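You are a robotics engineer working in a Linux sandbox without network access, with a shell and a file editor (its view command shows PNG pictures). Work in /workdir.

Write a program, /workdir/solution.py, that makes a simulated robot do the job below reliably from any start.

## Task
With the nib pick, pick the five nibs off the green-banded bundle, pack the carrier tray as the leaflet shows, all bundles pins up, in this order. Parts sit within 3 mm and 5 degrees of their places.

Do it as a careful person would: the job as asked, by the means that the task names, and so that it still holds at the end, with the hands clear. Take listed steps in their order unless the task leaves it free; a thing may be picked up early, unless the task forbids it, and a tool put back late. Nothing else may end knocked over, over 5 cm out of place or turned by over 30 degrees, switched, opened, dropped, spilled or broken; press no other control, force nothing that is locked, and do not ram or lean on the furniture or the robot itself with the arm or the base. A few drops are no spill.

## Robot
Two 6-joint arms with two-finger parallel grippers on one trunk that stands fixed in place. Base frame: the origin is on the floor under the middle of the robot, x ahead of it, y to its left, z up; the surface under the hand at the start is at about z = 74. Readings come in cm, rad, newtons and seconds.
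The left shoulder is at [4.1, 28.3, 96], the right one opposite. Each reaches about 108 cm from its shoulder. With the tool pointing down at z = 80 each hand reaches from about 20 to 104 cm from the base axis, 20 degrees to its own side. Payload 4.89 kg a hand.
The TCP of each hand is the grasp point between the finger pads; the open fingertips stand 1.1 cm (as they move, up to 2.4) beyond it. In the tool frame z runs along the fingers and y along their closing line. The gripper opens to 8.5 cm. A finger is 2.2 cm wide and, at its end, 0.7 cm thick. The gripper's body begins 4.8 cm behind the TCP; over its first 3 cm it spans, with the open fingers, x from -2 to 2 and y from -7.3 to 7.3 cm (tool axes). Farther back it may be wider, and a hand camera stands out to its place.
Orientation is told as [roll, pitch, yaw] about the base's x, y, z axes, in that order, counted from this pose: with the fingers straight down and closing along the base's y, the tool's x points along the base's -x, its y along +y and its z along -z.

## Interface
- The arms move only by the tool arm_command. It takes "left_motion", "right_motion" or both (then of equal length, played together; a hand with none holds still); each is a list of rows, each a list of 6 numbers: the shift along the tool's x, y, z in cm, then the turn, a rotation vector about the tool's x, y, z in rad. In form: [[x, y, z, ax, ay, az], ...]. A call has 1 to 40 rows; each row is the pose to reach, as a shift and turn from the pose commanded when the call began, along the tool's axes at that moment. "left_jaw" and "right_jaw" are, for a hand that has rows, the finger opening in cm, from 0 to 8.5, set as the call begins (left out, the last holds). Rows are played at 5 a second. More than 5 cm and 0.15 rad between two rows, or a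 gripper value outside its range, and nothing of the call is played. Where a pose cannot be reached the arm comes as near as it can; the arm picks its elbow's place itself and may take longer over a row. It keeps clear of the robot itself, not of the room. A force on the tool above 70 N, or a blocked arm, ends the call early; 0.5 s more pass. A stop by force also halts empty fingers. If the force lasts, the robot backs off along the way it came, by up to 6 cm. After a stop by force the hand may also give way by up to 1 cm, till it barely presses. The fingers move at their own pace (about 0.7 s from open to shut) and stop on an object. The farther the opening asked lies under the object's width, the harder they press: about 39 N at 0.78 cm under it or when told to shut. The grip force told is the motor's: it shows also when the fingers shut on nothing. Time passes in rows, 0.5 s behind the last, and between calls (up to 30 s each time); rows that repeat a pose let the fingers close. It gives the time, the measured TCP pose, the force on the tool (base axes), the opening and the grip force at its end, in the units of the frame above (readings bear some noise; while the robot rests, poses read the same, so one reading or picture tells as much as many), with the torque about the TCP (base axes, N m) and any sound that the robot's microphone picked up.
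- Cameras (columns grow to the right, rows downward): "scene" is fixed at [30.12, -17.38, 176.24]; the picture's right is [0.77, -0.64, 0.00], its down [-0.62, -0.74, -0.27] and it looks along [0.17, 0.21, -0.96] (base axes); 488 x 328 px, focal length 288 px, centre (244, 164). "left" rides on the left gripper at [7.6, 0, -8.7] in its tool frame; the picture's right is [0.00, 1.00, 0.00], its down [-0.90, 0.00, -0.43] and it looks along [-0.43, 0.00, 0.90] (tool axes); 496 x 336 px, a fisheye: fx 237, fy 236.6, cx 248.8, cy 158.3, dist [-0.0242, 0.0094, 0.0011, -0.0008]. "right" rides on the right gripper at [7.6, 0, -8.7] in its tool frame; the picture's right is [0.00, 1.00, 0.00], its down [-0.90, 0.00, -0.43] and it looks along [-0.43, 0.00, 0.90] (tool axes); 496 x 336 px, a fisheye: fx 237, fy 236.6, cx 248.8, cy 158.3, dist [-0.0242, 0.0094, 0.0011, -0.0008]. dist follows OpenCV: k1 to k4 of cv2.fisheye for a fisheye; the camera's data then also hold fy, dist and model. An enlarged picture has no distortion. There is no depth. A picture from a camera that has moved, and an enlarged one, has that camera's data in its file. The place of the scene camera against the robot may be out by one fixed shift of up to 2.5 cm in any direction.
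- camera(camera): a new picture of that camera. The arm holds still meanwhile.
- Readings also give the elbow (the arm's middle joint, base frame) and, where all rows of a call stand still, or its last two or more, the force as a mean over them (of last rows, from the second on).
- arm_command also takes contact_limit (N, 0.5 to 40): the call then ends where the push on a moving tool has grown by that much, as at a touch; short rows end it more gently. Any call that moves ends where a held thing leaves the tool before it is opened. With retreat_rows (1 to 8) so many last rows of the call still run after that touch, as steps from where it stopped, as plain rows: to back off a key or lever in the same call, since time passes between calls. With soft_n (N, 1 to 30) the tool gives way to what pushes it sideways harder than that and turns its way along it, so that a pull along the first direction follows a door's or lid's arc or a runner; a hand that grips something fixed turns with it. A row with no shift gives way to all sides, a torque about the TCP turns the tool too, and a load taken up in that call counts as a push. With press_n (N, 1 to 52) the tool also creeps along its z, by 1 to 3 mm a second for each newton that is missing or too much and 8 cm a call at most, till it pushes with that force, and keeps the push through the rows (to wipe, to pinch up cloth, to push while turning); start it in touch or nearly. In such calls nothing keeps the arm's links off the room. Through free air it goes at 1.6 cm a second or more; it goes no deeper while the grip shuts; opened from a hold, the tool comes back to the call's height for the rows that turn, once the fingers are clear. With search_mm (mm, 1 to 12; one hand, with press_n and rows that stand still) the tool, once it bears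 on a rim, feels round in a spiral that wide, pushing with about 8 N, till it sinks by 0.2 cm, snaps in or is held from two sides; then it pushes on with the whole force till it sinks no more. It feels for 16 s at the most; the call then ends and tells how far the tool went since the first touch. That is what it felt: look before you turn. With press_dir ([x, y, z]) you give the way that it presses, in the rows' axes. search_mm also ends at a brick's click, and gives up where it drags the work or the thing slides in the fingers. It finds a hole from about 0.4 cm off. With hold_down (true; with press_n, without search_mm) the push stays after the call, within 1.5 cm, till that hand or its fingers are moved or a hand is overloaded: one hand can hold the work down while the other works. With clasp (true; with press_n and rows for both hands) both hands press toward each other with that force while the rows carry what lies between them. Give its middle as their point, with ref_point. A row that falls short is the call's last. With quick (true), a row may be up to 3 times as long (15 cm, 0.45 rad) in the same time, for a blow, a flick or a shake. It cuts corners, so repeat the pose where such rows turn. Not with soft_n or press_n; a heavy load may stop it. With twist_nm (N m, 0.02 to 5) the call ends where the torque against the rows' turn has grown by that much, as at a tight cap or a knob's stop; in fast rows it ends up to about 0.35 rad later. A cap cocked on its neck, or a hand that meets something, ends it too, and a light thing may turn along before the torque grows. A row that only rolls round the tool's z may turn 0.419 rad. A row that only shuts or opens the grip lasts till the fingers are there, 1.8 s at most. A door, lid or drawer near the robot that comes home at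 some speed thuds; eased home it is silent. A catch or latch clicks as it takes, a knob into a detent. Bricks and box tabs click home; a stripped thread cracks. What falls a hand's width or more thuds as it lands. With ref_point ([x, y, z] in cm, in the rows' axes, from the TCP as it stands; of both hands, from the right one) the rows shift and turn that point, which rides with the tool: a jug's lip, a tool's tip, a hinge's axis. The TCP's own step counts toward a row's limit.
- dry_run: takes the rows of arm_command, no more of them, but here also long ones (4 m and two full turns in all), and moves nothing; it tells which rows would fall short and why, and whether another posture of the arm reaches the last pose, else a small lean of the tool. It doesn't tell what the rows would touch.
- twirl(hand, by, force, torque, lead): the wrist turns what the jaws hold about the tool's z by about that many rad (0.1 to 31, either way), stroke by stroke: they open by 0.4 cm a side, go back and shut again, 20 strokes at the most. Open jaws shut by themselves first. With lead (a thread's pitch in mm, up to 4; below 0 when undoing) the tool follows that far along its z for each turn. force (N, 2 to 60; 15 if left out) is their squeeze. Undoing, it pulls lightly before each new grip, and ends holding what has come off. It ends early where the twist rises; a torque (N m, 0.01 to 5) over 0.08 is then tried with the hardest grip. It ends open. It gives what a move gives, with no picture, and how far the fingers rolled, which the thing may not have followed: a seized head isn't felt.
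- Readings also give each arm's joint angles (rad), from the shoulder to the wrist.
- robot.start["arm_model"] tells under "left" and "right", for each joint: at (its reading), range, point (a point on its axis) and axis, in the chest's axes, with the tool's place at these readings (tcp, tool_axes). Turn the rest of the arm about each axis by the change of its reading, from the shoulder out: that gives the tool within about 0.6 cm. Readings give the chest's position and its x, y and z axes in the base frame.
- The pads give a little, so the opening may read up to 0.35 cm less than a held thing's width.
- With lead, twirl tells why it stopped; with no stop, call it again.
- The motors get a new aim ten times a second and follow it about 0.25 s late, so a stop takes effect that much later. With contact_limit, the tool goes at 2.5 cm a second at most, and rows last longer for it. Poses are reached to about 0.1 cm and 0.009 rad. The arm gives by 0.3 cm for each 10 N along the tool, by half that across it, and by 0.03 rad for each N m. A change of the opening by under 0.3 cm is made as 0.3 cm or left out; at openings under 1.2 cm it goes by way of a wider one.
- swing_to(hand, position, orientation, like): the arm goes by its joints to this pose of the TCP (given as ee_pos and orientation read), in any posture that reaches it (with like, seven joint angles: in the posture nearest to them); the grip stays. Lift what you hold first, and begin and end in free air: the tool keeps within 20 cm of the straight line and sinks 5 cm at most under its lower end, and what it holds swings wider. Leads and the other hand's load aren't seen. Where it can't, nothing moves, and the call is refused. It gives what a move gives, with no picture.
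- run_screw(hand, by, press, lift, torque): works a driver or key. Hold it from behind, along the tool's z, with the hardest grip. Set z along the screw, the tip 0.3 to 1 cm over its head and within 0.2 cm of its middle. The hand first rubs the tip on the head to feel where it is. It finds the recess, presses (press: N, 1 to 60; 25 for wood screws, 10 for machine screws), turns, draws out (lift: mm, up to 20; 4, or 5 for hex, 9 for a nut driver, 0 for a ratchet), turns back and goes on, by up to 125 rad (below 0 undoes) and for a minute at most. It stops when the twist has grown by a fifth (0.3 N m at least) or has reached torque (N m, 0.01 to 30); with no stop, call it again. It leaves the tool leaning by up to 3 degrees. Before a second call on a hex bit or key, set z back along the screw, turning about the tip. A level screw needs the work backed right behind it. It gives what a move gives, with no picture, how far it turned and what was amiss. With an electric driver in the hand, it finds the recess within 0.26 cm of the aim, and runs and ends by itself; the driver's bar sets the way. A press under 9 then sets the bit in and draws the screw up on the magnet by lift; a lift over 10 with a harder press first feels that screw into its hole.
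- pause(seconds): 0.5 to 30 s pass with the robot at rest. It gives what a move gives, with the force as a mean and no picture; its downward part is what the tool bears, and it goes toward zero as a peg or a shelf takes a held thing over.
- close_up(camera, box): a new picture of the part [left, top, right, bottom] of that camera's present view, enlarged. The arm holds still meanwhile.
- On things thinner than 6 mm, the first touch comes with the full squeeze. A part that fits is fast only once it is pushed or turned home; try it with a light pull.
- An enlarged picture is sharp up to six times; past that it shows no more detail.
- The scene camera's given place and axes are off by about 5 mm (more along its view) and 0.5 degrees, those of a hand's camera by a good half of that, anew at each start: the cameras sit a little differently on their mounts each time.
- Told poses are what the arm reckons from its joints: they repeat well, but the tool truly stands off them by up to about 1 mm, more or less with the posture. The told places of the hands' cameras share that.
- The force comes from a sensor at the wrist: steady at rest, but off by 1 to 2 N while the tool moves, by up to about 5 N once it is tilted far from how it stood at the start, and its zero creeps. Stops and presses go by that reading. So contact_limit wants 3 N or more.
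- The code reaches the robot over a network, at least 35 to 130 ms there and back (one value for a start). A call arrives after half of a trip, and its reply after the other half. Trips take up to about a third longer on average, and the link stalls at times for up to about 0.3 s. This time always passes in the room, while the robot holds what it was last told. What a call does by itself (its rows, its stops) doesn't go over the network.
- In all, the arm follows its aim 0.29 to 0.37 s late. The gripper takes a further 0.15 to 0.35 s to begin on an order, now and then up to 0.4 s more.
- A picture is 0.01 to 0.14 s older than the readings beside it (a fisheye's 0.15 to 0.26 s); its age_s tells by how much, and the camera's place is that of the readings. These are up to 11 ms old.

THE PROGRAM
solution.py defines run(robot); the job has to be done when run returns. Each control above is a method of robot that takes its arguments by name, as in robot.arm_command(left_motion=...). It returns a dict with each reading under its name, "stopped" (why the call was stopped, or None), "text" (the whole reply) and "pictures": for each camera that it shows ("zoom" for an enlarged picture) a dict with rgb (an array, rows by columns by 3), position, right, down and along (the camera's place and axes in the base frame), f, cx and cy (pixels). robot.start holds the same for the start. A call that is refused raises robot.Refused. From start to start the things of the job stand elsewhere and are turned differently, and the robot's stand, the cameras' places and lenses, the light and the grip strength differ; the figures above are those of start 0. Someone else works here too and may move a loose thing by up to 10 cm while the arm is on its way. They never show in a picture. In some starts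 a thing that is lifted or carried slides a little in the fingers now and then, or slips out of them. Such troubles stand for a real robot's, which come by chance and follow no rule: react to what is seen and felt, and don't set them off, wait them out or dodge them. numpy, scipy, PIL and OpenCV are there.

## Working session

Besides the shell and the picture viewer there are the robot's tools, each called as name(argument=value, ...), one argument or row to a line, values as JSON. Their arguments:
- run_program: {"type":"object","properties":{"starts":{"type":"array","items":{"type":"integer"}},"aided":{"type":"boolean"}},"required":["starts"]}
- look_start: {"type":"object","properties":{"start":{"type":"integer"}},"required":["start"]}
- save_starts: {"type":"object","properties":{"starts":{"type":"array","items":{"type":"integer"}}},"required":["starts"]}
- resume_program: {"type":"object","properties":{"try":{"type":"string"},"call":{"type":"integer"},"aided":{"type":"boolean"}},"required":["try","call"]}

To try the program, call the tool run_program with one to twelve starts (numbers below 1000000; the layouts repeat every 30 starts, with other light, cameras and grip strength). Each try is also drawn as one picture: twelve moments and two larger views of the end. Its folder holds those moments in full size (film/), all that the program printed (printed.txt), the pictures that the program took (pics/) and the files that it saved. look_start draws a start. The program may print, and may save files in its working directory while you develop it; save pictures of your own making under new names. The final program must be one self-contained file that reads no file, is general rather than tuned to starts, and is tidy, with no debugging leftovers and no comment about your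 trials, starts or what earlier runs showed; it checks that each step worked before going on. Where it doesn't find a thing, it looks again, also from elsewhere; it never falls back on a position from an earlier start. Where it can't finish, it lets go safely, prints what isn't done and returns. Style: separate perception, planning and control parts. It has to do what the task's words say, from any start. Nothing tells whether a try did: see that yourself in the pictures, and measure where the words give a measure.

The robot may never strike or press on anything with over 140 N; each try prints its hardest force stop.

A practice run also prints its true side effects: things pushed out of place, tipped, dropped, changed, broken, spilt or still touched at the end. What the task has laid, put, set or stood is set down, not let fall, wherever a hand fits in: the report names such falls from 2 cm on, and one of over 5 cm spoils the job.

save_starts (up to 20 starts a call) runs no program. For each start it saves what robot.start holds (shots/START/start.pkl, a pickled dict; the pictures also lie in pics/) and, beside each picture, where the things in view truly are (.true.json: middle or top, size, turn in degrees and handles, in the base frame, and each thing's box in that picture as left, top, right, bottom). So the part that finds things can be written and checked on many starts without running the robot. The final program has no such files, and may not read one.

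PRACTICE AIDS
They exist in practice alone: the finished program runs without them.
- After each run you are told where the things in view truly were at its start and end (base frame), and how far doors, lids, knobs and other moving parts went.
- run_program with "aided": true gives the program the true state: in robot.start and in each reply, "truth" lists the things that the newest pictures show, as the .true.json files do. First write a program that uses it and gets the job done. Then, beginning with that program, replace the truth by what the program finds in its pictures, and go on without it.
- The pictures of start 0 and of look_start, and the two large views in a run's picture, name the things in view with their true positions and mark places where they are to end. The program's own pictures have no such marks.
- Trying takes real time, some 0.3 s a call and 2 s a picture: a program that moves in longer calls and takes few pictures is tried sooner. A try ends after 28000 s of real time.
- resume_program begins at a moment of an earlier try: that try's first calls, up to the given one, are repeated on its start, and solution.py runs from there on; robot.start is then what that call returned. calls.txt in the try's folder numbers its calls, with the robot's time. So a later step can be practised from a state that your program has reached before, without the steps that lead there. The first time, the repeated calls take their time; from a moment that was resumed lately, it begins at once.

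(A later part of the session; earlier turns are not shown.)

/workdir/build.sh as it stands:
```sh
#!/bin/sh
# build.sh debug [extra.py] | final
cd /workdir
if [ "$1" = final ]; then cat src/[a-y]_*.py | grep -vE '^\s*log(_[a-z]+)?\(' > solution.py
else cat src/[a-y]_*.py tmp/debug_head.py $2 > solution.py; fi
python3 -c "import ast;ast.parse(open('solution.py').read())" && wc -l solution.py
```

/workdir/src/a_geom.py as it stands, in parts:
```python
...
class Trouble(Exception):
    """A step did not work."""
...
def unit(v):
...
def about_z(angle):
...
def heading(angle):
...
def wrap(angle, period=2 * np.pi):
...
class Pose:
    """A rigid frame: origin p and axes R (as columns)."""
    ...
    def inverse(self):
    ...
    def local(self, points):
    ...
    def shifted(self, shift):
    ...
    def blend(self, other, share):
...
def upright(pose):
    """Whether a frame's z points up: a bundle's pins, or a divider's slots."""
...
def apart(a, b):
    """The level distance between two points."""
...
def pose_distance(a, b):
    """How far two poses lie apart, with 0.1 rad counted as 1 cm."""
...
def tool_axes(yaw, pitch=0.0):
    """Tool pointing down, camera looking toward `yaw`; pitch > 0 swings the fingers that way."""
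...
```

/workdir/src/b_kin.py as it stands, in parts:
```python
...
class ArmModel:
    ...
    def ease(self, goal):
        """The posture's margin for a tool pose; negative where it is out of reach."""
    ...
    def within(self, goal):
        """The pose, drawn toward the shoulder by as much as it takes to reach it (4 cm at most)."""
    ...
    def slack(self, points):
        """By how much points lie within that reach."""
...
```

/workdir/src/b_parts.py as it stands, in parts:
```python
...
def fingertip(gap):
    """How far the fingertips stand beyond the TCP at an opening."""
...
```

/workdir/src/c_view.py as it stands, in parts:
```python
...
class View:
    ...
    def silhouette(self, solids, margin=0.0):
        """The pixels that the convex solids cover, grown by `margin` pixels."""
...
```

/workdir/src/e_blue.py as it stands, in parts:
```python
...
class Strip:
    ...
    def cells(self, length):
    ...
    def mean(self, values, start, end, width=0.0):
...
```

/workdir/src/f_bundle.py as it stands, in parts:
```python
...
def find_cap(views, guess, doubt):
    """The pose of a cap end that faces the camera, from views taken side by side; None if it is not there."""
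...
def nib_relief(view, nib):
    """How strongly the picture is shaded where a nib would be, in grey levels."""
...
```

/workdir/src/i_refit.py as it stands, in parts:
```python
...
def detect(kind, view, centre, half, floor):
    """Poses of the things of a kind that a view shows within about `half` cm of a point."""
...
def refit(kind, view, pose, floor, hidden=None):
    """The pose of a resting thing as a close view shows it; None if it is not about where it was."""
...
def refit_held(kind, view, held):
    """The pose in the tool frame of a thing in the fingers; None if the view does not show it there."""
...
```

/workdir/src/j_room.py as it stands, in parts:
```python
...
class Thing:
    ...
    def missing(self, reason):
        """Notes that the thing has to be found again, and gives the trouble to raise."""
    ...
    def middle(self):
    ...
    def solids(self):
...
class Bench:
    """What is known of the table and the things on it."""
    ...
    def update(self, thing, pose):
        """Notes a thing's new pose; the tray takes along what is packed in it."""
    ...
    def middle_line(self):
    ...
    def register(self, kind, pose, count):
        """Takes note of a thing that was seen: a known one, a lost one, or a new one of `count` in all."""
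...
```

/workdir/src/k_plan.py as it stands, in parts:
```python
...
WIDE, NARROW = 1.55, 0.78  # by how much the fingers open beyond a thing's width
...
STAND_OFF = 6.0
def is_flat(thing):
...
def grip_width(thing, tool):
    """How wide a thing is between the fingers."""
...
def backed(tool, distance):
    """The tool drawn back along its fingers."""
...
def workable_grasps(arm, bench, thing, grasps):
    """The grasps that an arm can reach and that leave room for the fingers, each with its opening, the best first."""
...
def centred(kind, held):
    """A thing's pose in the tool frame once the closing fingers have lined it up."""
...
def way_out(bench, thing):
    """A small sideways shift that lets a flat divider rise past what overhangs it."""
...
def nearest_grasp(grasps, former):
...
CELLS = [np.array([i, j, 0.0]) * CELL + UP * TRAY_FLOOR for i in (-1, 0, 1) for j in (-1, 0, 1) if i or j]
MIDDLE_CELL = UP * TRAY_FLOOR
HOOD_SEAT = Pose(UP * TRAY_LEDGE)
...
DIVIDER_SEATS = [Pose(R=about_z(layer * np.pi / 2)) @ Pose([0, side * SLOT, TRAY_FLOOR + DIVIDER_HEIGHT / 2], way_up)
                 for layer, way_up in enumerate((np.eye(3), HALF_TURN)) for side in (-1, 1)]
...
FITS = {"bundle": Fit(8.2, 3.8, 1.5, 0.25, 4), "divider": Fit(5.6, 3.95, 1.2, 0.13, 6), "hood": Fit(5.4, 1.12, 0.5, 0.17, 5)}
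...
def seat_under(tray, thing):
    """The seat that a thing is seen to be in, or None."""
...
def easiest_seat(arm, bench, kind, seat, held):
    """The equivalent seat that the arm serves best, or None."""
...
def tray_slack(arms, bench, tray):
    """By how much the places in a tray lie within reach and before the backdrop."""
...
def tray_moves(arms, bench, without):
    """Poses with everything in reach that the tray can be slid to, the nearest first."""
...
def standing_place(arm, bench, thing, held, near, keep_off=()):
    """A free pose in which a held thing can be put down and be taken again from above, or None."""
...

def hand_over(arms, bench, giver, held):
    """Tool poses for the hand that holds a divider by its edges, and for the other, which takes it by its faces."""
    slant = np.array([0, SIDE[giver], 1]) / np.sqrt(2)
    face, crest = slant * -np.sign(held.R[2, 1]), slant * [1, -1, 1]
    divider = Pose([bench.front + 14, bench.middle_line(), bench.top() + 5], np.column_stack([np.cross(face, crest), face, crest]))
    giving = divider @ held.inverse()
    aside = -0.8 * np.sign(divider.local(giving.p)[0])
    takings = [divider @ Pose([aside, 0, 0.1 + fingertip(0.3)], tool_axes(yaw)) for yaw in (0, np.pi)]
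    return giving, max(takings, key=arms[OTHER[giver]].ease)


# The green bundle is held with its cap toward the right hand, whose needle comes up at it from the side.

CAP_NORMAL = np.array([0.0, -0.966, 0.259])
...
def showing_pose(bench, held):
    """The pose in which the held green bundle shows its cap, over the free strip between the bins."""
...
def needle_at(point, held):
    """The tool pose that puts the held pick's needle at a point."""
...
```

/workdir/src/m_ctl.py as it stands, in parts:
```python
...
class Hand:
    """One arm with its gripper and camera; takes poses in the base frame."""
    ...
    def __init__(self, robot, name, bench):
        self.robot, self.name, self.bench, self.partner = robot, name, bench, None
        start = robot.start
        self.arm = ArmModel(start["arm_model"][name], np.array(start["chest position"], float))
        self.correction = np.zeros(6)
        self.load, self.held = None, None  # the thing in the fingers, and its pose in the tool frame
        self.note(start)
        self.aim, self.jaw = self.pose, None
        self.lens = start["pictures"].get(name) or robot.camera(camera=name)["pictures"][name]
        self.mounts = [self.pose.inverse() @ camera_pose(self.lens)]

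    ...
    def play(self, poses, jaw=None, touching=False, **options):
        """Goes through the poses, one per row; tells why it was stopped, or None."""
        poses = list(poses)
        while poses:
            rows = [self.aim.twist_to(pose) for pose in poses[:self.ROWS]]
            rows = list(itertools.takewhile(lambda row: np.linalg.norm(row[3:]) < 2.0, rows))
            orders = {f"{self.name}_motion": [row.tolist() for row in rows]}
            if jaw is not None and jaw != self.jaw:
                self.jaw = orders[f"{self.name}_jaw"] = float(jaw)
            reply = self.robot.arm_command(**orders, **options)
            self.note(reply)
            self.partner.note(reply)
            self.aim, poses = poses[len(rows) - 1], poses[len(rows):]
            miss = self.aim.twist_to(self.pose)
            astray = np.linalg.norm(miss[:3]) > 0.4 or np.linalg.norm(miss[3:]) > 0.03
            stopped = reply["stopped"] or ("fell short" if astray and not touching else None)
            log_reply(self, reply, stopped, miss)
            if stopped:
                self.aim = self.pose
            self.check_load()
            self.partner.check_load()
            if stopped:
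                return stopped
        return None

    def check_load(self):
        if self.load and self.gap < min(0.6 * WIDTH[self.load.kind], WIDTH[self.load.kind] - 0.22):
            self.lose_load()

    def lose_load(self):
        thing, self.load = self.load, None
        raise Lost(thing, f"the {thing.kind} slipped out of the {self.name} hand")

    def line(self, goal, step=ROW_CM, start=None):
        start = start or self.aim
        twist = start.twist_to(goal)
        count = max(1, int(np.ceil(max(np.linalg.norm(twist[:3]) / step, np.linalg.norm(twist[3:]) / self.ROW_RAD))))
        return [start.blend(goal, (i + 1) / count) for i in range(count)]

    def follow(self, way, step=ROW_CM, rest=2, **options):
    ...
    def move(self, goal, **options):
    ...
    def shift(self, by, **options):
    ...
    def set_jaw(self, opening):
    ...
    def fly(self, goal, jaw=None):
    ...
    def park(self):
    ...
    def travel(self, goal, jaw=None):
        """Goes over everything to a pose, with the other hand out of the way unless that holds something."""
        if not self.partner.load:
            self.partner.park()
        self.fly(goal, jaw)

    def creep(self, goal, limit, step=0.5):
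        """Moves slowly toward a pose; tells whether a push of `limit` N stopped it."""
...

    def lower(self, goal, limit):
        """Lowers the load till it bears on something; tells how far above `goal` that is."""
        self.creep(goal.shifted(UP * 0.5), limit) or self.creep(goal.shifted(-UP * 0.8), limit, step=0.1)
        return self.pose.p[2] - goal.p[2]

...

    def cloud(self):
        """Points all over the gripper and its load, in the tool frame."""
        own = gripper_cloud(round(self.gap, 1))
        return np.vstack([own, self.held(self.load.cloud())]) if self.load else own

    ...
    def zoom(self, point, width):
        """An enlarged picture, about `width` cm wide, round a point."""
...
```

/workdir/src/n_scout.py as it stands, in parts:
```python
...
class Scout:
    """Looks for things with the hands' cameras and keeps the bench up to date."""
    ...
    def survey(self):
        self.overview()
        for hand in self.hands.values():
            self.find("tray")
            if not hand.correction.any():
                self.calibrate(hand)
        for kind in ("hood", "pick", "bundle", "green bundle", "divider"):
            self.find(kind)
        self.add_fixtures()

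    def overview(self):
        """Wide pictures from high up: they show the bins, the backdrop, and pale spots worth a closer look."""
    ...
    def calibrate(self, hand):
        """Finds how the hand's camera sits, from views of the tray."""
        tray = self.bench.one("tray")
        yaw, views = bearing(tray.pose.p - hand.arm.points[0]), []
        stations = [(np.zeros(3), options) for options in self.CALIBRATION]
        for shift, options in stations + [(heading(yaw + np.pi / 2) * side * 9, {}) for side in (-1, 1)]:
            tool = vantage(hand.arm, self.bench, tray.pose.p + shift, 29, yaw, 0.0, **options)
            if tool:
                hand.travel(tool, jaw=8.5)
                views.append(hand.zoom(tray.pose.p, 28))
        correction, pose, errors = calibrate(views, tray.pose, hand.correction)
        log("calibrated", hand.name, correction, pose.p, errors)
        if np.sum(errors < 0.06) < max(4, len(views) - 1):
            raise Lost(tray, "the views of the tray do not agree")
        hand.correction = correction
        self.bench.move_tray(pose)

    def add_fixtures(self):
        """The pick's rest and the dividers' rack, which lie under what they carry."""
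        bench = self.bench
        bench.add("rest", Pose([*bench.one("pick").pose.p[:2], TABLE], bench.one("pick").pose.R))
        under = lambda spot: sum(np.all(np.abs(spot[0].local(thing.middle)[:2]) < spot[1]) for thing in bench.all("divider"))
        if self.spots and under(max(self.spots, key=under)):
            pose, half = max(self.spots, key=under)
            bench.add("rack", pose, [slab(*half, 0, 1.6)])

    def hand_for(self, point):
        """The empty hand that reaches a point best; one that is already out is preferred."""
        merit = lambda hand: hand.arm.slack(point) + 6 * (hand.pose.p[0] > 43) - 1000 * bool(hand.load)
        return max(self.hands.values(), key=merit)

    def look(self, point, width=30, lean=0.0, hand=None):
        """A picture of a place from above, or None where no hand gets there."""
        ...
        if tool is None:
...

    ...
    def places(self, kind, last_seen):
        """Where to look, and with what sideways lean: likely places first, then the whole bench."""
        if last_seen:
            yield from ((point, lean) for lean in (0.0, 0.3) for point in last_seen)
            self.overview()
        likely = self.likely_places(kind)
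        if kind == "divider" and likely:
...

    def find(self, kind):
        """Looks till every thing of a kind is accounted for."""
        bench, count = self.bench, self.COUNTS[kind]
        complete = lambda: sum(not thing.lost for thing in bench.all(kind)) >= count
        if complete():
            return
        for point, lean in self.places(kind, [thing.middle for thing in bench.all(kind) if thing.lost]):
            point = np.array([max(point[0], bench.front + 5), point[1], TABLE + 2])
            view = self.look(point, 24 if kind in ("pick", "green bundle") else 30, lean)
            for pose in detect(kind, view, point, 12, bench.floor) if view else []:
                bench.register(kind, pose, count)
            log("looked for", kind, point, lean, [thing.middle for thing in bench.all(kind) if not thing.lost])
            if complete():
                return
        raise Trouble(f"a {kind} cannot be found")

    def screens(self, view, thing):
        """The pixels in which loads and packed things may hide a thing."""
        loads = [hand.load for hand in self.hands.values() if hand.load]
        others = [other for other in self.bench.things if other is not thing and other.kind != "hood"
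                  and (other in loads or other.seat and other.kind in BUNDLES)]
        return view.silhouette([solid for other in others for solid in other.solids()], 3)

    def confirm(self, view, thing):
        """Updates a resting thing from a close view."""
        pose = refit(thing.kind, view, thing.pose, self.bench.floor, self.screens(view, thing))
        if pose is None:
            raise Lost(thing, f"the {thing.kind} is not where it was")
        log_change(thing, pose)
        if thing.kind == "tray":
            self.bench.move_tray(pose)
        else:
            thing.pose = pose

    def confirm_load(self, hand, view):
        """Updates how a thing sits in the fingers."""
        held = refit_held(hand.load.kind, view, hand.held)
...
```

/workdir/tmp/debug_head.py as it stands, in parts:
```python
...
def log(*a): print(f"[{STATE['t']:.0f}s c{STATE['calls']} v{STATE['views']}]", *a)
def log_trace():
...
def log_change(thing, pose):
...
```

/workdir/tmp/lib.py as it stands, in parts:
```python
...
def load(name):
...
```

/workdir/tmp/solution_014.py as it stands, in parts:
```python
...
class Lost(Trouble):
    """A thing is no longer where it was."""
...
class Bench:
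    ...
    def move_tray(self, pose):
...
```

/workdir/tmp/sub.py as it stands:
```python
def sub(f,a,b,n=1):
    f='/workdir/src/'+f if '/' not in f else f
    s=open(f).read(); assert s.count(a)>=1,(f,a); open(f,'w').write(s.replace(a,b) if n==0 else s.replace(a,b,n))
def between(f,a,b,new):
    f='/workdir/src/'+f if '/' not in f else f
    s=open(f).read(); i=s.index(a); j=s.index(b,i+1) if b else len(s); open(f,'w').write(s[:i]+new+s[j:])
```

```bash
cd /workdir && python3 - <<'E'
import sys; sys.path.insert(0,'tmp')
from sub import *
between('k_plan.py','def hand_over','# The green bundle is held','''def hand_over(arms, bench, giver, held, slots_up):
    """Tool poses for the hand that holds a divider by its edges, and for the other, which takes it by its faces."""
    slant = np.array([0, SIDE[giver], 1]) / np.sqrt(2)
    face, slots = slant * -np.sign(held.R[2, 1]), slant * [1, -1, 1] * (1 if slots_up else -1)
    options = []
    for swing, yaw in itertools.product((0, 0.3, -0.3), (0, np.pi)):
        divider = Pose([bench.front + 14, bench.middle_line(), bench.top() + 5],
                       about_z(swing) @ np.column_stack([np.cross(face, slots), face, slots]))
        giving, crest = divider @ held.inverse(), divider @ Pose(R=np.eye(3) if slots_up else HALF_TURN)
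        taking = crest @ Pose([-0.8 * np.sign(crest.local(giving.p)[0]), 0, 0.1 + fingertip(0.3)], tool_axes(yaw))
        options.append((min(arms[giver].ease(giving), arms[OTHER[giver]].ease(taking), 0.5) - abs(swing) / 10, giving, taking))
    return max(options, key=lambda option: option[0])[1:]


''')
sub('m_ctl.py','''        self.load, self.held = None, None  # the thing in the fingers, and its pose in the tool frame
''','''        self.load, self.held, self.width = None, None, 0.0  # the thing in the fingers, its pose in the tool frame, its width
''')
between('m_ctl.py','    def check_load','    def line','''    def check_load(self):
        if self.load and self.gap < min(0.6 * self.width, self.width - 0.22):
            thing, self.load = self.load, None
            raise thing.missing(f"the {thing.kind} slipped out of the {self.name} hand")

''')
between('m_ctl.py','    def lower(','    def cloud(','''    def lower(self, goal, limit, mouth=0.0):
        """Lowers the tool till it bears on something, slowest near `goal` and the height `mouth`; tells how far above `goal` it is."""
        heights = [self.aim.p[2] - goal.p[2]]
        while heights[-1] > -0.8:
            heights.append(heights[-1] - (0.12 if -0.8 < heights[-1] - mouth < 0.8 or heights[-1] < 0.8 else 0.5))
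        way = [goal.blend(self.aim, height / heights[0]) if height > 0 else goal.shifted(UP * height) for height in heights[1:]]
        self.play(way, contact_limit=limit, touching=True)
        return self.pose.p[2] - goal.p[2]

    def insert(self, goal, fit):
        """Lowers the load into a narrow seat; where it lands on the mouth, tries a little to each side."""
        height = self.lower(goal, fit.push, fit.mouth)
        for eighths in (0, 4, 2, 6, 1, 5, 3, 7):
            log("inserted", round(height, 2))
            if not fit.sunk < height < fit.mouth + 0.8:
                break
            aside = goal.shifted(heading(goal.yaw + eighths * np.pi / 4) * fit.play * (1.3 if eighths % 2 else 1))
            self.follow([self.aim.shifted(UP * 0.7), aside.shifted(UP * (height + 0.7))], step=0.4, touching=True)
            height = self.lower(aside, fit.push, height)
        return height

    def grip(self, thing):
        self.width = grip_width(thing, self.pose)
        self.set_jaw(0.0)
        log("gap", self.gap)
        if abs(self.gap - self.width) > min(0.45, 0.75 * self.width):
            self.let_go()
            raise thing.missing(f"the fingers did not close on the {thing.kind}")
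        self.load, self.held, thing.seat = thing, centred(thing.kind, self.pose.inverse() @ thing.pose), None

    def let_go(self, play=WIDE):
        """Opens the fingers and draws them back."""
        self.load = None
        self.set_jaw(self.width + play)
        self.move(backed(self.aim, 2.5), step=1.0, rest=0, touching=True)
        self.move(self.arm.within(backed(self.aim, STAND_OFF - 2.5)), step=2.0, touching=True)

''')
sub('m_ctl.py','''        if not self.partner.load:
            self.partner.park()
        self.fly(goal, jaw)''','''        if not self.partner.load:
            self.partner.park()
        self.fly(goal, None if self.load else jaw)''')

# ---- scout
sub('n_scout.py','''        for kind in ("hood", "pick", "bundle", "green bundle", "divider"):
            self.find(kind)
        self.add_fixtures()
''','''        for kind in ("hood", "pick", "bundle", "green bundle", "divider"):
            self.find(kind)
        self.bench.add_fixtures()
''')
between('n_scout.py','    def add_fixtures','    def look(','''    def hand_for(self, point):
        """The hand that reaches a point best; one that is already out is preferred, and one with a load is not sent away."""
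        merit = lambda hand: hand.arm.slack(point) + 6 * (hand.pose.p[0] > 43) + 1000 * bool(hand.load)
        return max(self.hands.values(), key=merit)

''')
sub('n_scout.py','raise Lost(tray, "the views of the tray do not agree")','raise tray.missing("the views of the tray do not agree")')
sub('n_scout.py','self.bench.move_tray(pose)','self.bench.update(tray, pose)')
sub('n_scout.py','''        hand.travel(tool, jaw=8.5)
        return hand.zoom(point, width)
''','''        hand.travel(tool, jaw=8.5)
        view = hand.zoom(point, width)
        if hand.load and hand.load.kind != "hood":
            view.blocked |= view.silhouette(hand.load.solids(), 4)
        return view
''')
sub('n_scout.py','''            yield from ((point, lean) for lean in (0.0, 0.3) for point in last_seen)
            self.overview()
''','''            shifts = [np.zeros(3)] + [heading(k * np.pi / 2) * 8 for k in range(4)]
            yield from ((point + shift, 0.0) for shift in shifts for point in last_seen)
            if any(hand.load for hand in self.hands.values()):
                return
            yield from ((point, lean) for lean in (0.3, -0.3) for point in last_seen)
            self.overview()
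''')
between('n_scout.py','    def find(','    def screens','''    def find(self, kind):
        """Looks till every thing of a kind is accounted for."""
        bench, count = self.bench, self.COUNTS[kind]
        complete = lambda: sum(not thing.lost for thing in bench.all(kind)) >= count
        if complete():
            return
        for point, lean in self.places(kind, [thing.middle for thing in bench.all(kind) if thing.lost]):
            point = np.array([max(point[0], bench.front + 5), point[1], TABLE + 2])
            view = self.look(point, 24 if kind in ("pick", "green bundle") else 30, lean)
            if view is None:
                continue
            for thing in bench.all("bin"):
                if apart(thing.pose.p, point) < 1:
                    thing.pose = refit("bin", view, thing.pose, bench.floor) or thing.pose
            for pose in detect(kind, view, point, 12, bench.floor):
                bench.register(kind, pose, count)
            log("looked for", kind, point, lean, np.array([thing.middle for thing in bench.all(kind) if not thing.lost]).round(1).tolist())
            if complete():
                return
        raise Trouble(f"a {kind} cannot be found")

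    def find_lost(self):
        for kind in self.COUNTS:
            if any(thing.lost for thing in self.bench.all(kind)):
                self.find(kind)

''')
between('n_scout.py','    def confirm(','    def confirm_load','''    def confirm(self, view, thing):
        """Updates a resting thing from a close view."""
        pose = view and refit(thing.kind, view, thing.pose, self.bench.floor, self.screens(view, thing))
        if pose is None:
            raise thing.missing(f"the {thing.kind} is not where it was")
        log_change(thing, pose)
        self.bench.update(thing, pose)

    def check(self, hand, thing):
        """Takes a picture of a resting thing from where the hand is, and updates it."""
        self.confirm(hand.zoom(thing.middle + UP * 3 * (thing.kind == "tray"), 11 if thing.kind in BUNDLES else 26), thing)

''')
between('n_scout.py','    def confirm_load',None,'''    def check_load(self, hand):
        """Takes a picture of the thing in the fingers, and updates how it sits there."""
        thing = hand.load
        view = hand.zoom(thing.middle, 9 if thing.kind in BUNDLES else 14 if thing.kind == "pick" else 24)
        held = refit_held(thing.kind, view, hand.held)
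        if held is None:
            raise Trouble(f"the {thing.kind} does not show where it should be in the {hand.name} hand")
        log_change(thing, view.tool @ held)
        hand.held, thing.pose = held, view.tool @ held
''')
sub('m_ctl.py','check_load','feel_load',0)
open('src/p_job.py','w').write('''

# --------------------------------------------------- control: taking and putting

class Handler:
    """Takes things, carries them, and puts them down or into the tray."""

    def __init__(self, hands, bench, scout):
        self.hands, self.bench, self.scout = hands, bench, scout
        self.arms = {name: hand.arm for name, hand in hands.items()}

    def grasps_for(self, thing):
        if thing.kind in BUNDLES:
            return functools.partial(top_grasps, self.bench.one("tray")) if upright(thing.pose) else leaning_grasps
        return edge_grasps if is_flat(thing) else {"divider": divider_grasps, "hood": knob_grasps, "pick": pick_grasps}[thing.kind]

    def can_take(self, hand, thing):
        return bool(workable_grasps(hand.arm, self.bench, thing, self.grasps_for(thing)))

    def taker(self, thing):
        hand = self.scout.hand_for(thing.middle)
        return hand if self.can_take(hand, thing) else hand.partner

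    def approach(self, hand, thing, grasps):
        """Brings the open fingers before a thing and looks closely at it; gives the grasp."""
        for _ in range(3):
            options = workable_grasps(hand.arm, self.bench, thing, grasps)
            if not options:
                raise thing.missing(f"the {hand.name} hand has no way to grasp the {thing.kind}")
            planned, opening = options[0]
            log("take", thing.kind, thing.middle, planned.p, planned.R[:, 2], opening)
            hand.travel(hand.arm.within(backed(planned, STAND_OFF)), jaw=opening)
            self.scout.check(hand, thing)
            tool = nearest_grasp(grasps(thing.pose), planned)
            if tool and pose_distance(tool, planned) < 0.8:
                hand.move(hand.arm.within(backed(tool, STAND_OFF - 0.5)), rest=0)
                return tool
        raise thing.missing(f"the {thing.kind} does not stay put")

    def take(self, hand, thing, grasps=None):
        """Grips a thing and lifts it."""
        tool, flat = self.approach(hand, thing, grasps or self.grasps_for(thing)), is_flat(thing)
        if hand.lower(tool, 4) > 0.5 if flat else hand.creep(tool, 7):
            hand.move(hand.arm.within(backed(tool, STAND_OFF)), step=2.0, touching=True)
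            raise thing.missing(f"the fingers met something on their way to the {thing.kind}")
        if flat:
            hand.move(hand.pose.shifted(UP * 0.14), touching=True)
        hand.grip(thing)
        if flat:
            hand.shift(way_out(self.bench, thing) + UP * 0.1, step=0.2, rest=0, touching=True)
        hand.move(hand.aim.shifted(UP * (0.4 if thing.kind == "tray" else 2.5)), step=0.8, rest=0, touching=True)

    def fetch(self, thing, place):
        """Takes a thing with a hand that also reaches a place, passing it on by way of the table if need be."""
        hand = self.taker(thing)
        if hand.arm.slack(place) < min(0, hand.partner.arm.slack(place)) - 1:
            if not self.can_take(hand.partner, thing):
                self.take(hand, thing)
                self.put_down(hand, near=[self.bench.front + 12, self.bench.middle_line(), TABLE])
            hand = hand.partner
        self.take(hand, thing)
        return hand

    def set_down(self, hand, pose):
        """Sets the load down at a pose on the bench."""
        thing, tool = hand.load, pose @ hand.held.inverse()
        hand.travel(hand.arm.within(tool.shifted(UP * 3)))
        height = hand.lower(tool, 15 if thing.kind == "divider" and not is_flat(thing) else 4)
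        log("set down", thing.kind, pose.p, round(height, 2))
        if height > 1.5:
            hand.shift(UP * 3, touching=True)
            self.bench.add("obstacle", Pose([*pose.p[:2], TABLE]))
            raise Trouble(f"something is in the way of setting the {thing.kind} down")
        if hand.width == DIVIDER_HEIGHT:
            hand.move(hand.pose.shifted(UP * 0.1), touching=True)
        hand.let_go()
        thing.pose = Pose([*thing.pose.p[:2], pose.p[2]], pose.R)

    def put_down(self, hand, near=None, keep_off=()):
        """Frees a hand: the pick goes on its rest, anything else where there is room."""
        thing = hand.load
        if thing.kind == "tray":
            hand.lower(hand.aim.shifted(UP * (TABLE - thing.pose.p[2])), 4)
            hand.let_go()
            return self.bench.update(thing, Pose([*thing.pose.p[:2], TABLE], about_z(thing.pose.yaw)))
        if thing.kind == "pick":
            pose = self.bench.one("rest").pose.shifted(UP * PICK_REST)
        else:
            pose = standing_place(hand.arm, self.bench, thing, hand.held, np.array(near or thing.middle), keep_off)
        if pose is None:
            raise Trouble(f"there is no room to put the {thing.kind} down")
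        self.set_down(hand, pose)

    def stand_up(self, thing, slots_up=True):
        """Stands a lying bundle on its caps, or a flat divider on an edge."""
        hand = self.taker(thing)
        self.take(hand, thing)
        if thing.kind == "divider":
            if not 5.0 < abs(hand.held.p[0]) < 7.2:
                self.put_down(hand)
                self.take(hand, thing)
            hand = self.pass_divider(hand, slots_up)
        self.put_down(hand)

    def pass_divider(self, giver, slots_up):
        """Hands a divider that is held by its edges to the other hand, which takes it by its faces."""
        thing, taker = giver.load, giver.partner
        giving, taking = hand_over(self.arms, self.bench, giver.name, giver.held, slots_up)
        giver.travel(giving)
        taker.travel(backed(taking, 9), jaw=5.0)
        try:
            if taker.creep(taking, 7):
                raise Trouble("the fingers met something on their way to the divider")
            taker.grip(thing)
        except Trouble:
            taker.move(backed(taking, 9), step=2.0, touching=True)
            raise
        giver.let_go()
        giver.park()
        return taker

    def hover(self, hand, seat):
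        """Brings the load over its seat, by what the hand's camera shows of both; gives the seat as it will be taken."""
        thing, tray = hand.load, self.bench.one("tray")
        option = easiest_seat(hand.arm, self.bench, thing.kind, seat, hand.held)
        if option is None:
            raise Trouble(f"the {hand.name} hand cannot reach the place of the {thing.kind}")
        over = lambda: hand.arm.within(tray.pose @ option.shifted(UP * FITS[thing.kind].hover) @ hand.held.inverse())
        hand.travel(over())
        for _ in range(3):
            self.scout.check_load(hand)
            self.scout.check(hand, tray)
            change = apart(hand.aim.p, over().p)
            hand.move(over(), step=1.0)
            if change < 0.5:
                break
        return option

    def seat(self, hand, seat):
        """Lowers the load into its seat in the tray, lets go, and looks how it sits."""
        thing, tray, fit = hand.load, self.bench.one("tray"), FITS[hand.load.kind]
        option = self.hover(hand, seat)
        tool = tray.pose @ option @ hand.held.inverse()
        height = hand.insert(tool, fit)
        log("lowered", thing.kind, round(height, 2))
        if height > fit.sunk:
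            hand.move(hand.arm.within(tool.shifted(UP * max(fit.hover, height + 2))), step=1.0, touching=True)
            raise Trouble(f"the {thing.kind} does not go into its place")
        hand.let_go(NARROW if thing.kind in BUNDLES else WIDE)
        thing.seat, thing.pose = option, tray.pose @ option
        if abs(height) > 0.25 and thing.kind not in BUNDLES:
            self.press_home(hand, thing, tool.R)
        hand.move(hand.arm.within(hand.aim.shifted(UP * 3)), jaw=8.5)
        self.scout.check(hand, tray)
        self.scout.check(hand, thing)
        log("misfit", thing.kind, round(self.misfit(thing), 2))

    def press_home(self, hand, thing, axes):
        """Presses on a divider or the hood with shut fingers, and feels whether it is down."""
        top = thing.pose.p + UP * (KNOB_TOP if thing.kind == "hood" else DIVIDER_HEIGHT / 2)
        tool = Pose(top - axes @ [1.1 * np.sign(-axes[2, 0]) * (abs(axes[2, 0]) > 0.05), 0, fingertip(0.0)], axes)
        hand.move(hand.arm.within(tool.shifted(UP * 3)), jaw=0.0, rest=5)
        height = hand.lower(tool, 15)
        log("pressed", round(height, 2))
        hand.shift(UP * 5, step=2.0, touching=True)
        if height > 0.3:
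            raise thing.missing(f"the {thing.kind} does not go all the way down")

    def misfit(self, thing):
        return apart(thing.pose.p, self.bench.one("tray").pose(thing.seat.p))

    def tray_goals(self, without):
        """Where the tray may be slid to, if its places are not all in reach."""
        if tray_slack(self.arms, self.bench, self.bench.one("tray").pose) < 0:
            yield from tray_moves(self.arms, self.bench, without)

    def bring_tray(self):
        bench, tray = self.bench, self.bench.one("tray")
        for goal, hand in itertools.product(itertools.islice(self.tray_goals([]), 8), self.hands.values()):
            grasps = functools.partial(sliding_grasps, hand.arm, bench, goal)
            if workable_grasps(hand.arm, bench, tray, grasps):
                log("tray goal", goal.p, np.degrees(wrap(goal.yaw - tray.pose.yaw)))
                self.take(hand, tray, grasps)
                hand.move(goal.shifted(UP * 0.4) @ hand.held.inverse(), step=1.0, contact_limit=12, touching=True)
                self.put_down(hand)
                return self.scout.confirm(self.scout.look(tray.pose.p, hand=hand), tray)


# ---------------------------------------------------------- control: the nibs

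class NibPicker:
    """Works at the cap end of the green bundle, which the other hand holds still."""

    TRIES = 6
    OFFSETS = (0, 0, 0.08, -0.08, 0.15, -0.15)

    def __init__(self, hand, scout):
        self.hand, self.scout = hand, scout

    def clear(self, cap):
        """Scrapes at the nibs till the pictures show none."""
        tries = np.zeros(len(NIBS), int)
        while True:
            cap, present = self.inspect(cap)
            if not len(present):
                return
            index = present[tries[present].argmin()]
            if tries[index] == self.TRIES:
                raise Trouble("a nib does not come off")
            self.scout.check_load(self.hand)
            self.scrape(cap(NIBS[index]), cap.R[:, 2], tries[index])
            tries[index] += 1

    def inspect(self, cap):
        """The cap's pose, and the numbers of the nibs that are still on it."""
        views = []
        for side in (-1, 1):
            self.hand.move(needle_at(cap.p + CAP_NORMAL * 2 + [3 * side, 0, -1.5], self.hand.held), step=2.0)
            views.append(self.hand.zoom(cap.p, 6.5))
        cap = find_cap(views, cap, 1.0)
        if cap is None:
            raise Trouble("the cap of the green bundle does not show")
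        reliefs = np.array([np.mean([nib_relief(view, nib) for view in views]) for nib in cap(NIBS)])
        log("cap", cap.p, "reliefs", reliefs)
        return cap, np.flatnonzero(reliefs > 2.5)

    def scrape(self, nib, normal, attempt):
        """Feels for the floor of the recess beside a nib, then draws the needle through the nib."""
        hand, across = self.hand, unit(np.cross(UP, normal))
        way = across * (-1) ** attempt
        nib = nib + np.cross(normal, across) * self.OFFSETS[attempt]
        at = lambda aside, out: needle_at(nib + way * aside + normal * out, hand.held)
        hand.follow([at(-0.33, 1.2), at(-0.33, 0.5)], step=1.0, rest=4)
        resting = hand.partner.force
        for out in np.arange(0.15, -0.6, -0.05):
            hand.play([at(-0.33, out)] * 3, touching=True)
            if (resting - hand.partner.force) @ normal > 1.0:
                break
        log("floor at", round(out, 2), hand.partner.force - resting)
        hand.move(at(0.35, out), step=0.08, touching=True)
        log("swept", hand.partner.force - resting)
        hand.move(at(0.3, 1.2), step=0.5, rest=0, touching=True)


# ----------------------------------------------------------- control: the job

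class Job:
    """The steps of the task, each checked, and tried again where it failed."""

    ATTEMPTS = 6
    TOLERANCE = 0.24

    def __init__(self, robot):
        self.bench = Bench()
        self.hands = {name: Hand(robot, name, self.bench) for name in HANDS}
        for name, hand in self.hands.items():
            hand.partner = self.hands[OTHER[name]]
        self.scout = Scout(self.hands, self.bench)
        self.handler = Handler(self.hands, self.bench, self.scout)
        self.troubles = (Trouble, robot.Refused, ValueError)
        self.nibs_off = False

    def steps(self):
        return [("look over the bench", self.scout.survey), ("pick the nibs off the green bundle", self.pick_nibs),
                ("put the pick back", self.stow_pick), ("fit the dividers", self.pack_dividers),
                ("put the green bundle in the middle", self.pack_green), ("pack the eight other bundles", self.pack_bundles),
                ("fit the hood", self.fit_hood)]

    def run(self):
        steps = self.steps()
        while steps and self.persist(*steps[0]):
            steps.pop(0)
        self.withdraw()
        print("Not done: " + "; ".join(name for name, _ in steps) if steps else "The job is done.")

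    def persist(self, name, step):
        """Tries a step till it works; each new try begins with empty hands and everything found again."""
        log("STEP", name)
        failures, packed = 0, self.packed()
        while failures < self.ATTEMPTS:
            try:
                self.restore_order()
                step()
                return True
            except self.troubles as trouble:
                print(f"Could not yet {name}: {trouble}.")
                log_trace()
                failures = 1 if self.packed() > packed else failures + 1
                packed = max(packed, self.packed())
        return False

    def packed(self):
        return sum(bool(thing.seat) for thing in self.bench.things)

    def restore_order(self):
        lost = [thing for thing in self.bench.things if thing.lost]
        for hand in reversed(self.hands.values()):
            if hand.load:
                with contextlib.suppress(Trouble):
                    self.scout.find_lost()
            if hand.load:
                self.handler.put_down(hand)
        self.scout.find_lost()
        for thing in lost:
            thing.seat = seat_under(self.bench.one("tray").pose, thing)

    def withdraw(self):
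        """Frees both hands, in the last resort by lowering the load where it is, and takes them away."""
        def lower_here(hand):
            hand.lower(hand.aim.shifted(UP * (TABLE - hand.aim.p[2])), 5)
            hand.let_go()

        for hand in sorted(reversed(self.hands.values()), key=lambda hand: not hand.load):
            for action in (self.handler.put_down, self.handler.put_down, lower_here, Hand.park):
                with contextlib.suppress(*self.troubles):
                    if hand.load or action is Hand.park:
                        action(hand)

    def pick_nibs(self):
        left, right, handler = self.hands["left"], self.hands["right"], self.handler
        green, pick = self.bench.one("green bundle"), self.bench.one("pick")
        if self.nibs_off:
            return
        handler.take(left, green, leaning_grasps)
        showing = showing_pose(self.bench, left.held) @ left.held.inverse()
        left.travel(showing.shifted([0, 14, 0]))
        handler.take(right, pick)
        cap = showing @ left.held @ Pose(R=HALF_TURN)
        right.travel(needle_at(cap([0, 0, 6]), right.held))
        try:
            left.move(showing, step=2.0)
            NibPicker(right, self.scout).clear(cap)
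            self.nibs_off = True
        finally:
            right.shift(CAP_NORMAL * 4, touching=True)
            left.shift([0, 14, 0], touching=True)
        self.scout.check_load(right)
        handler.put_down(right)
        self.scout.check(right, pick)
        goal, tray = next(handler.tray_goals([green]), None), self.bench.one("tray").pose
        handler.put_down(left, keep_off=[tray.blend(goal, share).p for share in (0.5, 1.0)] if goal else ())

    def stow_pick(self):
        pick, hand = self.bench.one("pick"), self.hands["right"]
        if np.linalg.norm(pick.pose.p - self.bench.one("rest").pose(UP * PICK_REST)) > 2.0:
            self.handler.take(hand, pick)
            self.handler.put_down(hand)
            self.scout.check(hand, pick)

    def free_places(self, kind, places):
        taken = [thing.seat.p for thing in self.bench.all(kind) if thing.seat]
        return [place for place in places if all(apart(place.p, other) > 1 for other in taken)]

    def pack_dividers(self):
        bench, handler, tray = self.bench, self.handler, self.bench.one("tray")
        while seats := self.free_places("divider", DIVIDER_SEATS):
            handler.bring_tray()
            place, loose = tray.pose(seats[0].p), bench.loose("divider")
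            fitting = [thing for thing in loose if not is_flat(thing) and upright(thing.pose) == upright(seats[0])]
            if fitting:
                thing = min(fitting, key=lambda thing: (apart(thing.middle, place) > 2, thing.middle[0]))
                handler.seat(handler.fetch(thing, place), seats[0])
            elif any(map(is_flat, loose)):
                handler.stand_up(next(filter(is_flat, loose)), upright(seats[0]))
            else:
                raise Trouble("no divider stands the right way up")

    def pack_bundle(self, thing, cell):
        handler = self.handler
        if not upright(thing.pose):
            handler.stand_up(thing)
        handler.seat(handler.fetch(thing, self.bench.one("tray").pose(cell.p)), cell)
        self.centre(thing)

    def centre(self, thing):
        """Sets a packed bundle into its cell anew while it stands off the middle."""
        for _ in range(2):
            if self.handler.misfit(thing) > self.TOLERANCE:
                cell = Pose(thing.seat.p)
                self.handler.seat(self.handler.fetch(thing, thing.middle), cell)

    def pack_green(self):
        for green in self.bench.loose("green bundle"):
            self.handler.bring_tray()
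            self.pack_bundle(green, Pose(MIDDLE_CELL))

    def pack_bundles(self):
        bench, handler, tray = self.bench, self.handler, self.bench.one("tray")
        self.pack_green()
        while loose := bench.loose("bundle"):
            handler.bring_tray()
            loose.sort(key=lambda thing: (thing.middle[1] < bench.middle_line(), not upright(thing.pose)))
            thing = next((thing for thing in loose if handler.can_take(self.scout.hand_for(thing.middle), thing)), loose[0])
            hand = self.scout.hand_for(thing.middle)
            advantage = lambda cell: hand.arm.slack(tray.pose(cell.p)) - hand.partner.arm.slack(tray.pose(cell.p))
            self.pack_bundle(thing, max(self.free_places("bundle", map(Pose, CELLS)), key=advantage))

    def inspect_tray(self):
        """Makes sure that all nine bundles stand in their cells."""
        self.pack_bundles()
        tray, packed = self.bench.one("tray"), self.bench.all(*BUNDLES)
        hand = self.scout.hand_for(tray.pose.p)
        self.scout.confirm(self.scout.look(tray.pose.p + UP * 3, 24, hand=hand), tray)
        view = hand.zoom(tray.pose.p + UP * CORE, 20)
        for thing in packed:
            self.scout.confirm(view, thing)
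        for thing in packed:
            self.centre(thing)

    def fit_hood(self):
        for hood in self.bench.loose("hood"):
            self.inspect_tray()
            self.handler.seat(self.handler.fetch(hood, self.bench.one("tray").pose.p), HOOD_SEAT)


def run(robot):
    Job(robot).run()
''')
E
./build.sh debug && python3 -m pyflakes solution.py 2>&1 | head
```

```text
2382 solution.py
python3.13: No module named pyflakes
```

```bash
cd /workdir && cat build.sh && wc -l src/* && ls tmp | head -80
```

```text
#!/bin/sh
# build.sh debug [extra.py] | final
cd /workdir
if [ "$1" = final ]; then cat src/[a-y]_*.py | grep -vE '^\s*log(_[a-z]+)?\(' > solution.py
else cat src/[a-y]_*.py tmp/debug_head.py $2 > solution.py; fi
python3 -c "import ast;ast.parse(open('solution.py').read())" && wc -l solution.py
   118 src/a_geom.py
    85 src/b_kin.py
    59 src/b_parts.py
   104 src/c_view.py
   111 src/d_fit.py
   156 src/e_blue.py
   209 src/f_bundle.py
   101 src/g_divider.py
    93 src/h_pick.py
    70 src/i_refit.py
   189 src/j_room.py
   297 src/k_plan.py
   169 src/m_ctl.py
   161 src/n_scout.py
   417 src/p_job.py
  2339 total
a.png
b.png
cal0.py
cal12.pkl
debug_head.py
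e1.py
e2.py
e3.py
e4.py
exp_head.py
lib.py
mont.py
solution_014.py
sub.py
t1.py
t10.py
t11.py
t12.py
t13.py
t2.py
t3.py
t4.py
t5.py
t6.py
t7.py
t8.py
t9.py
v.png
```

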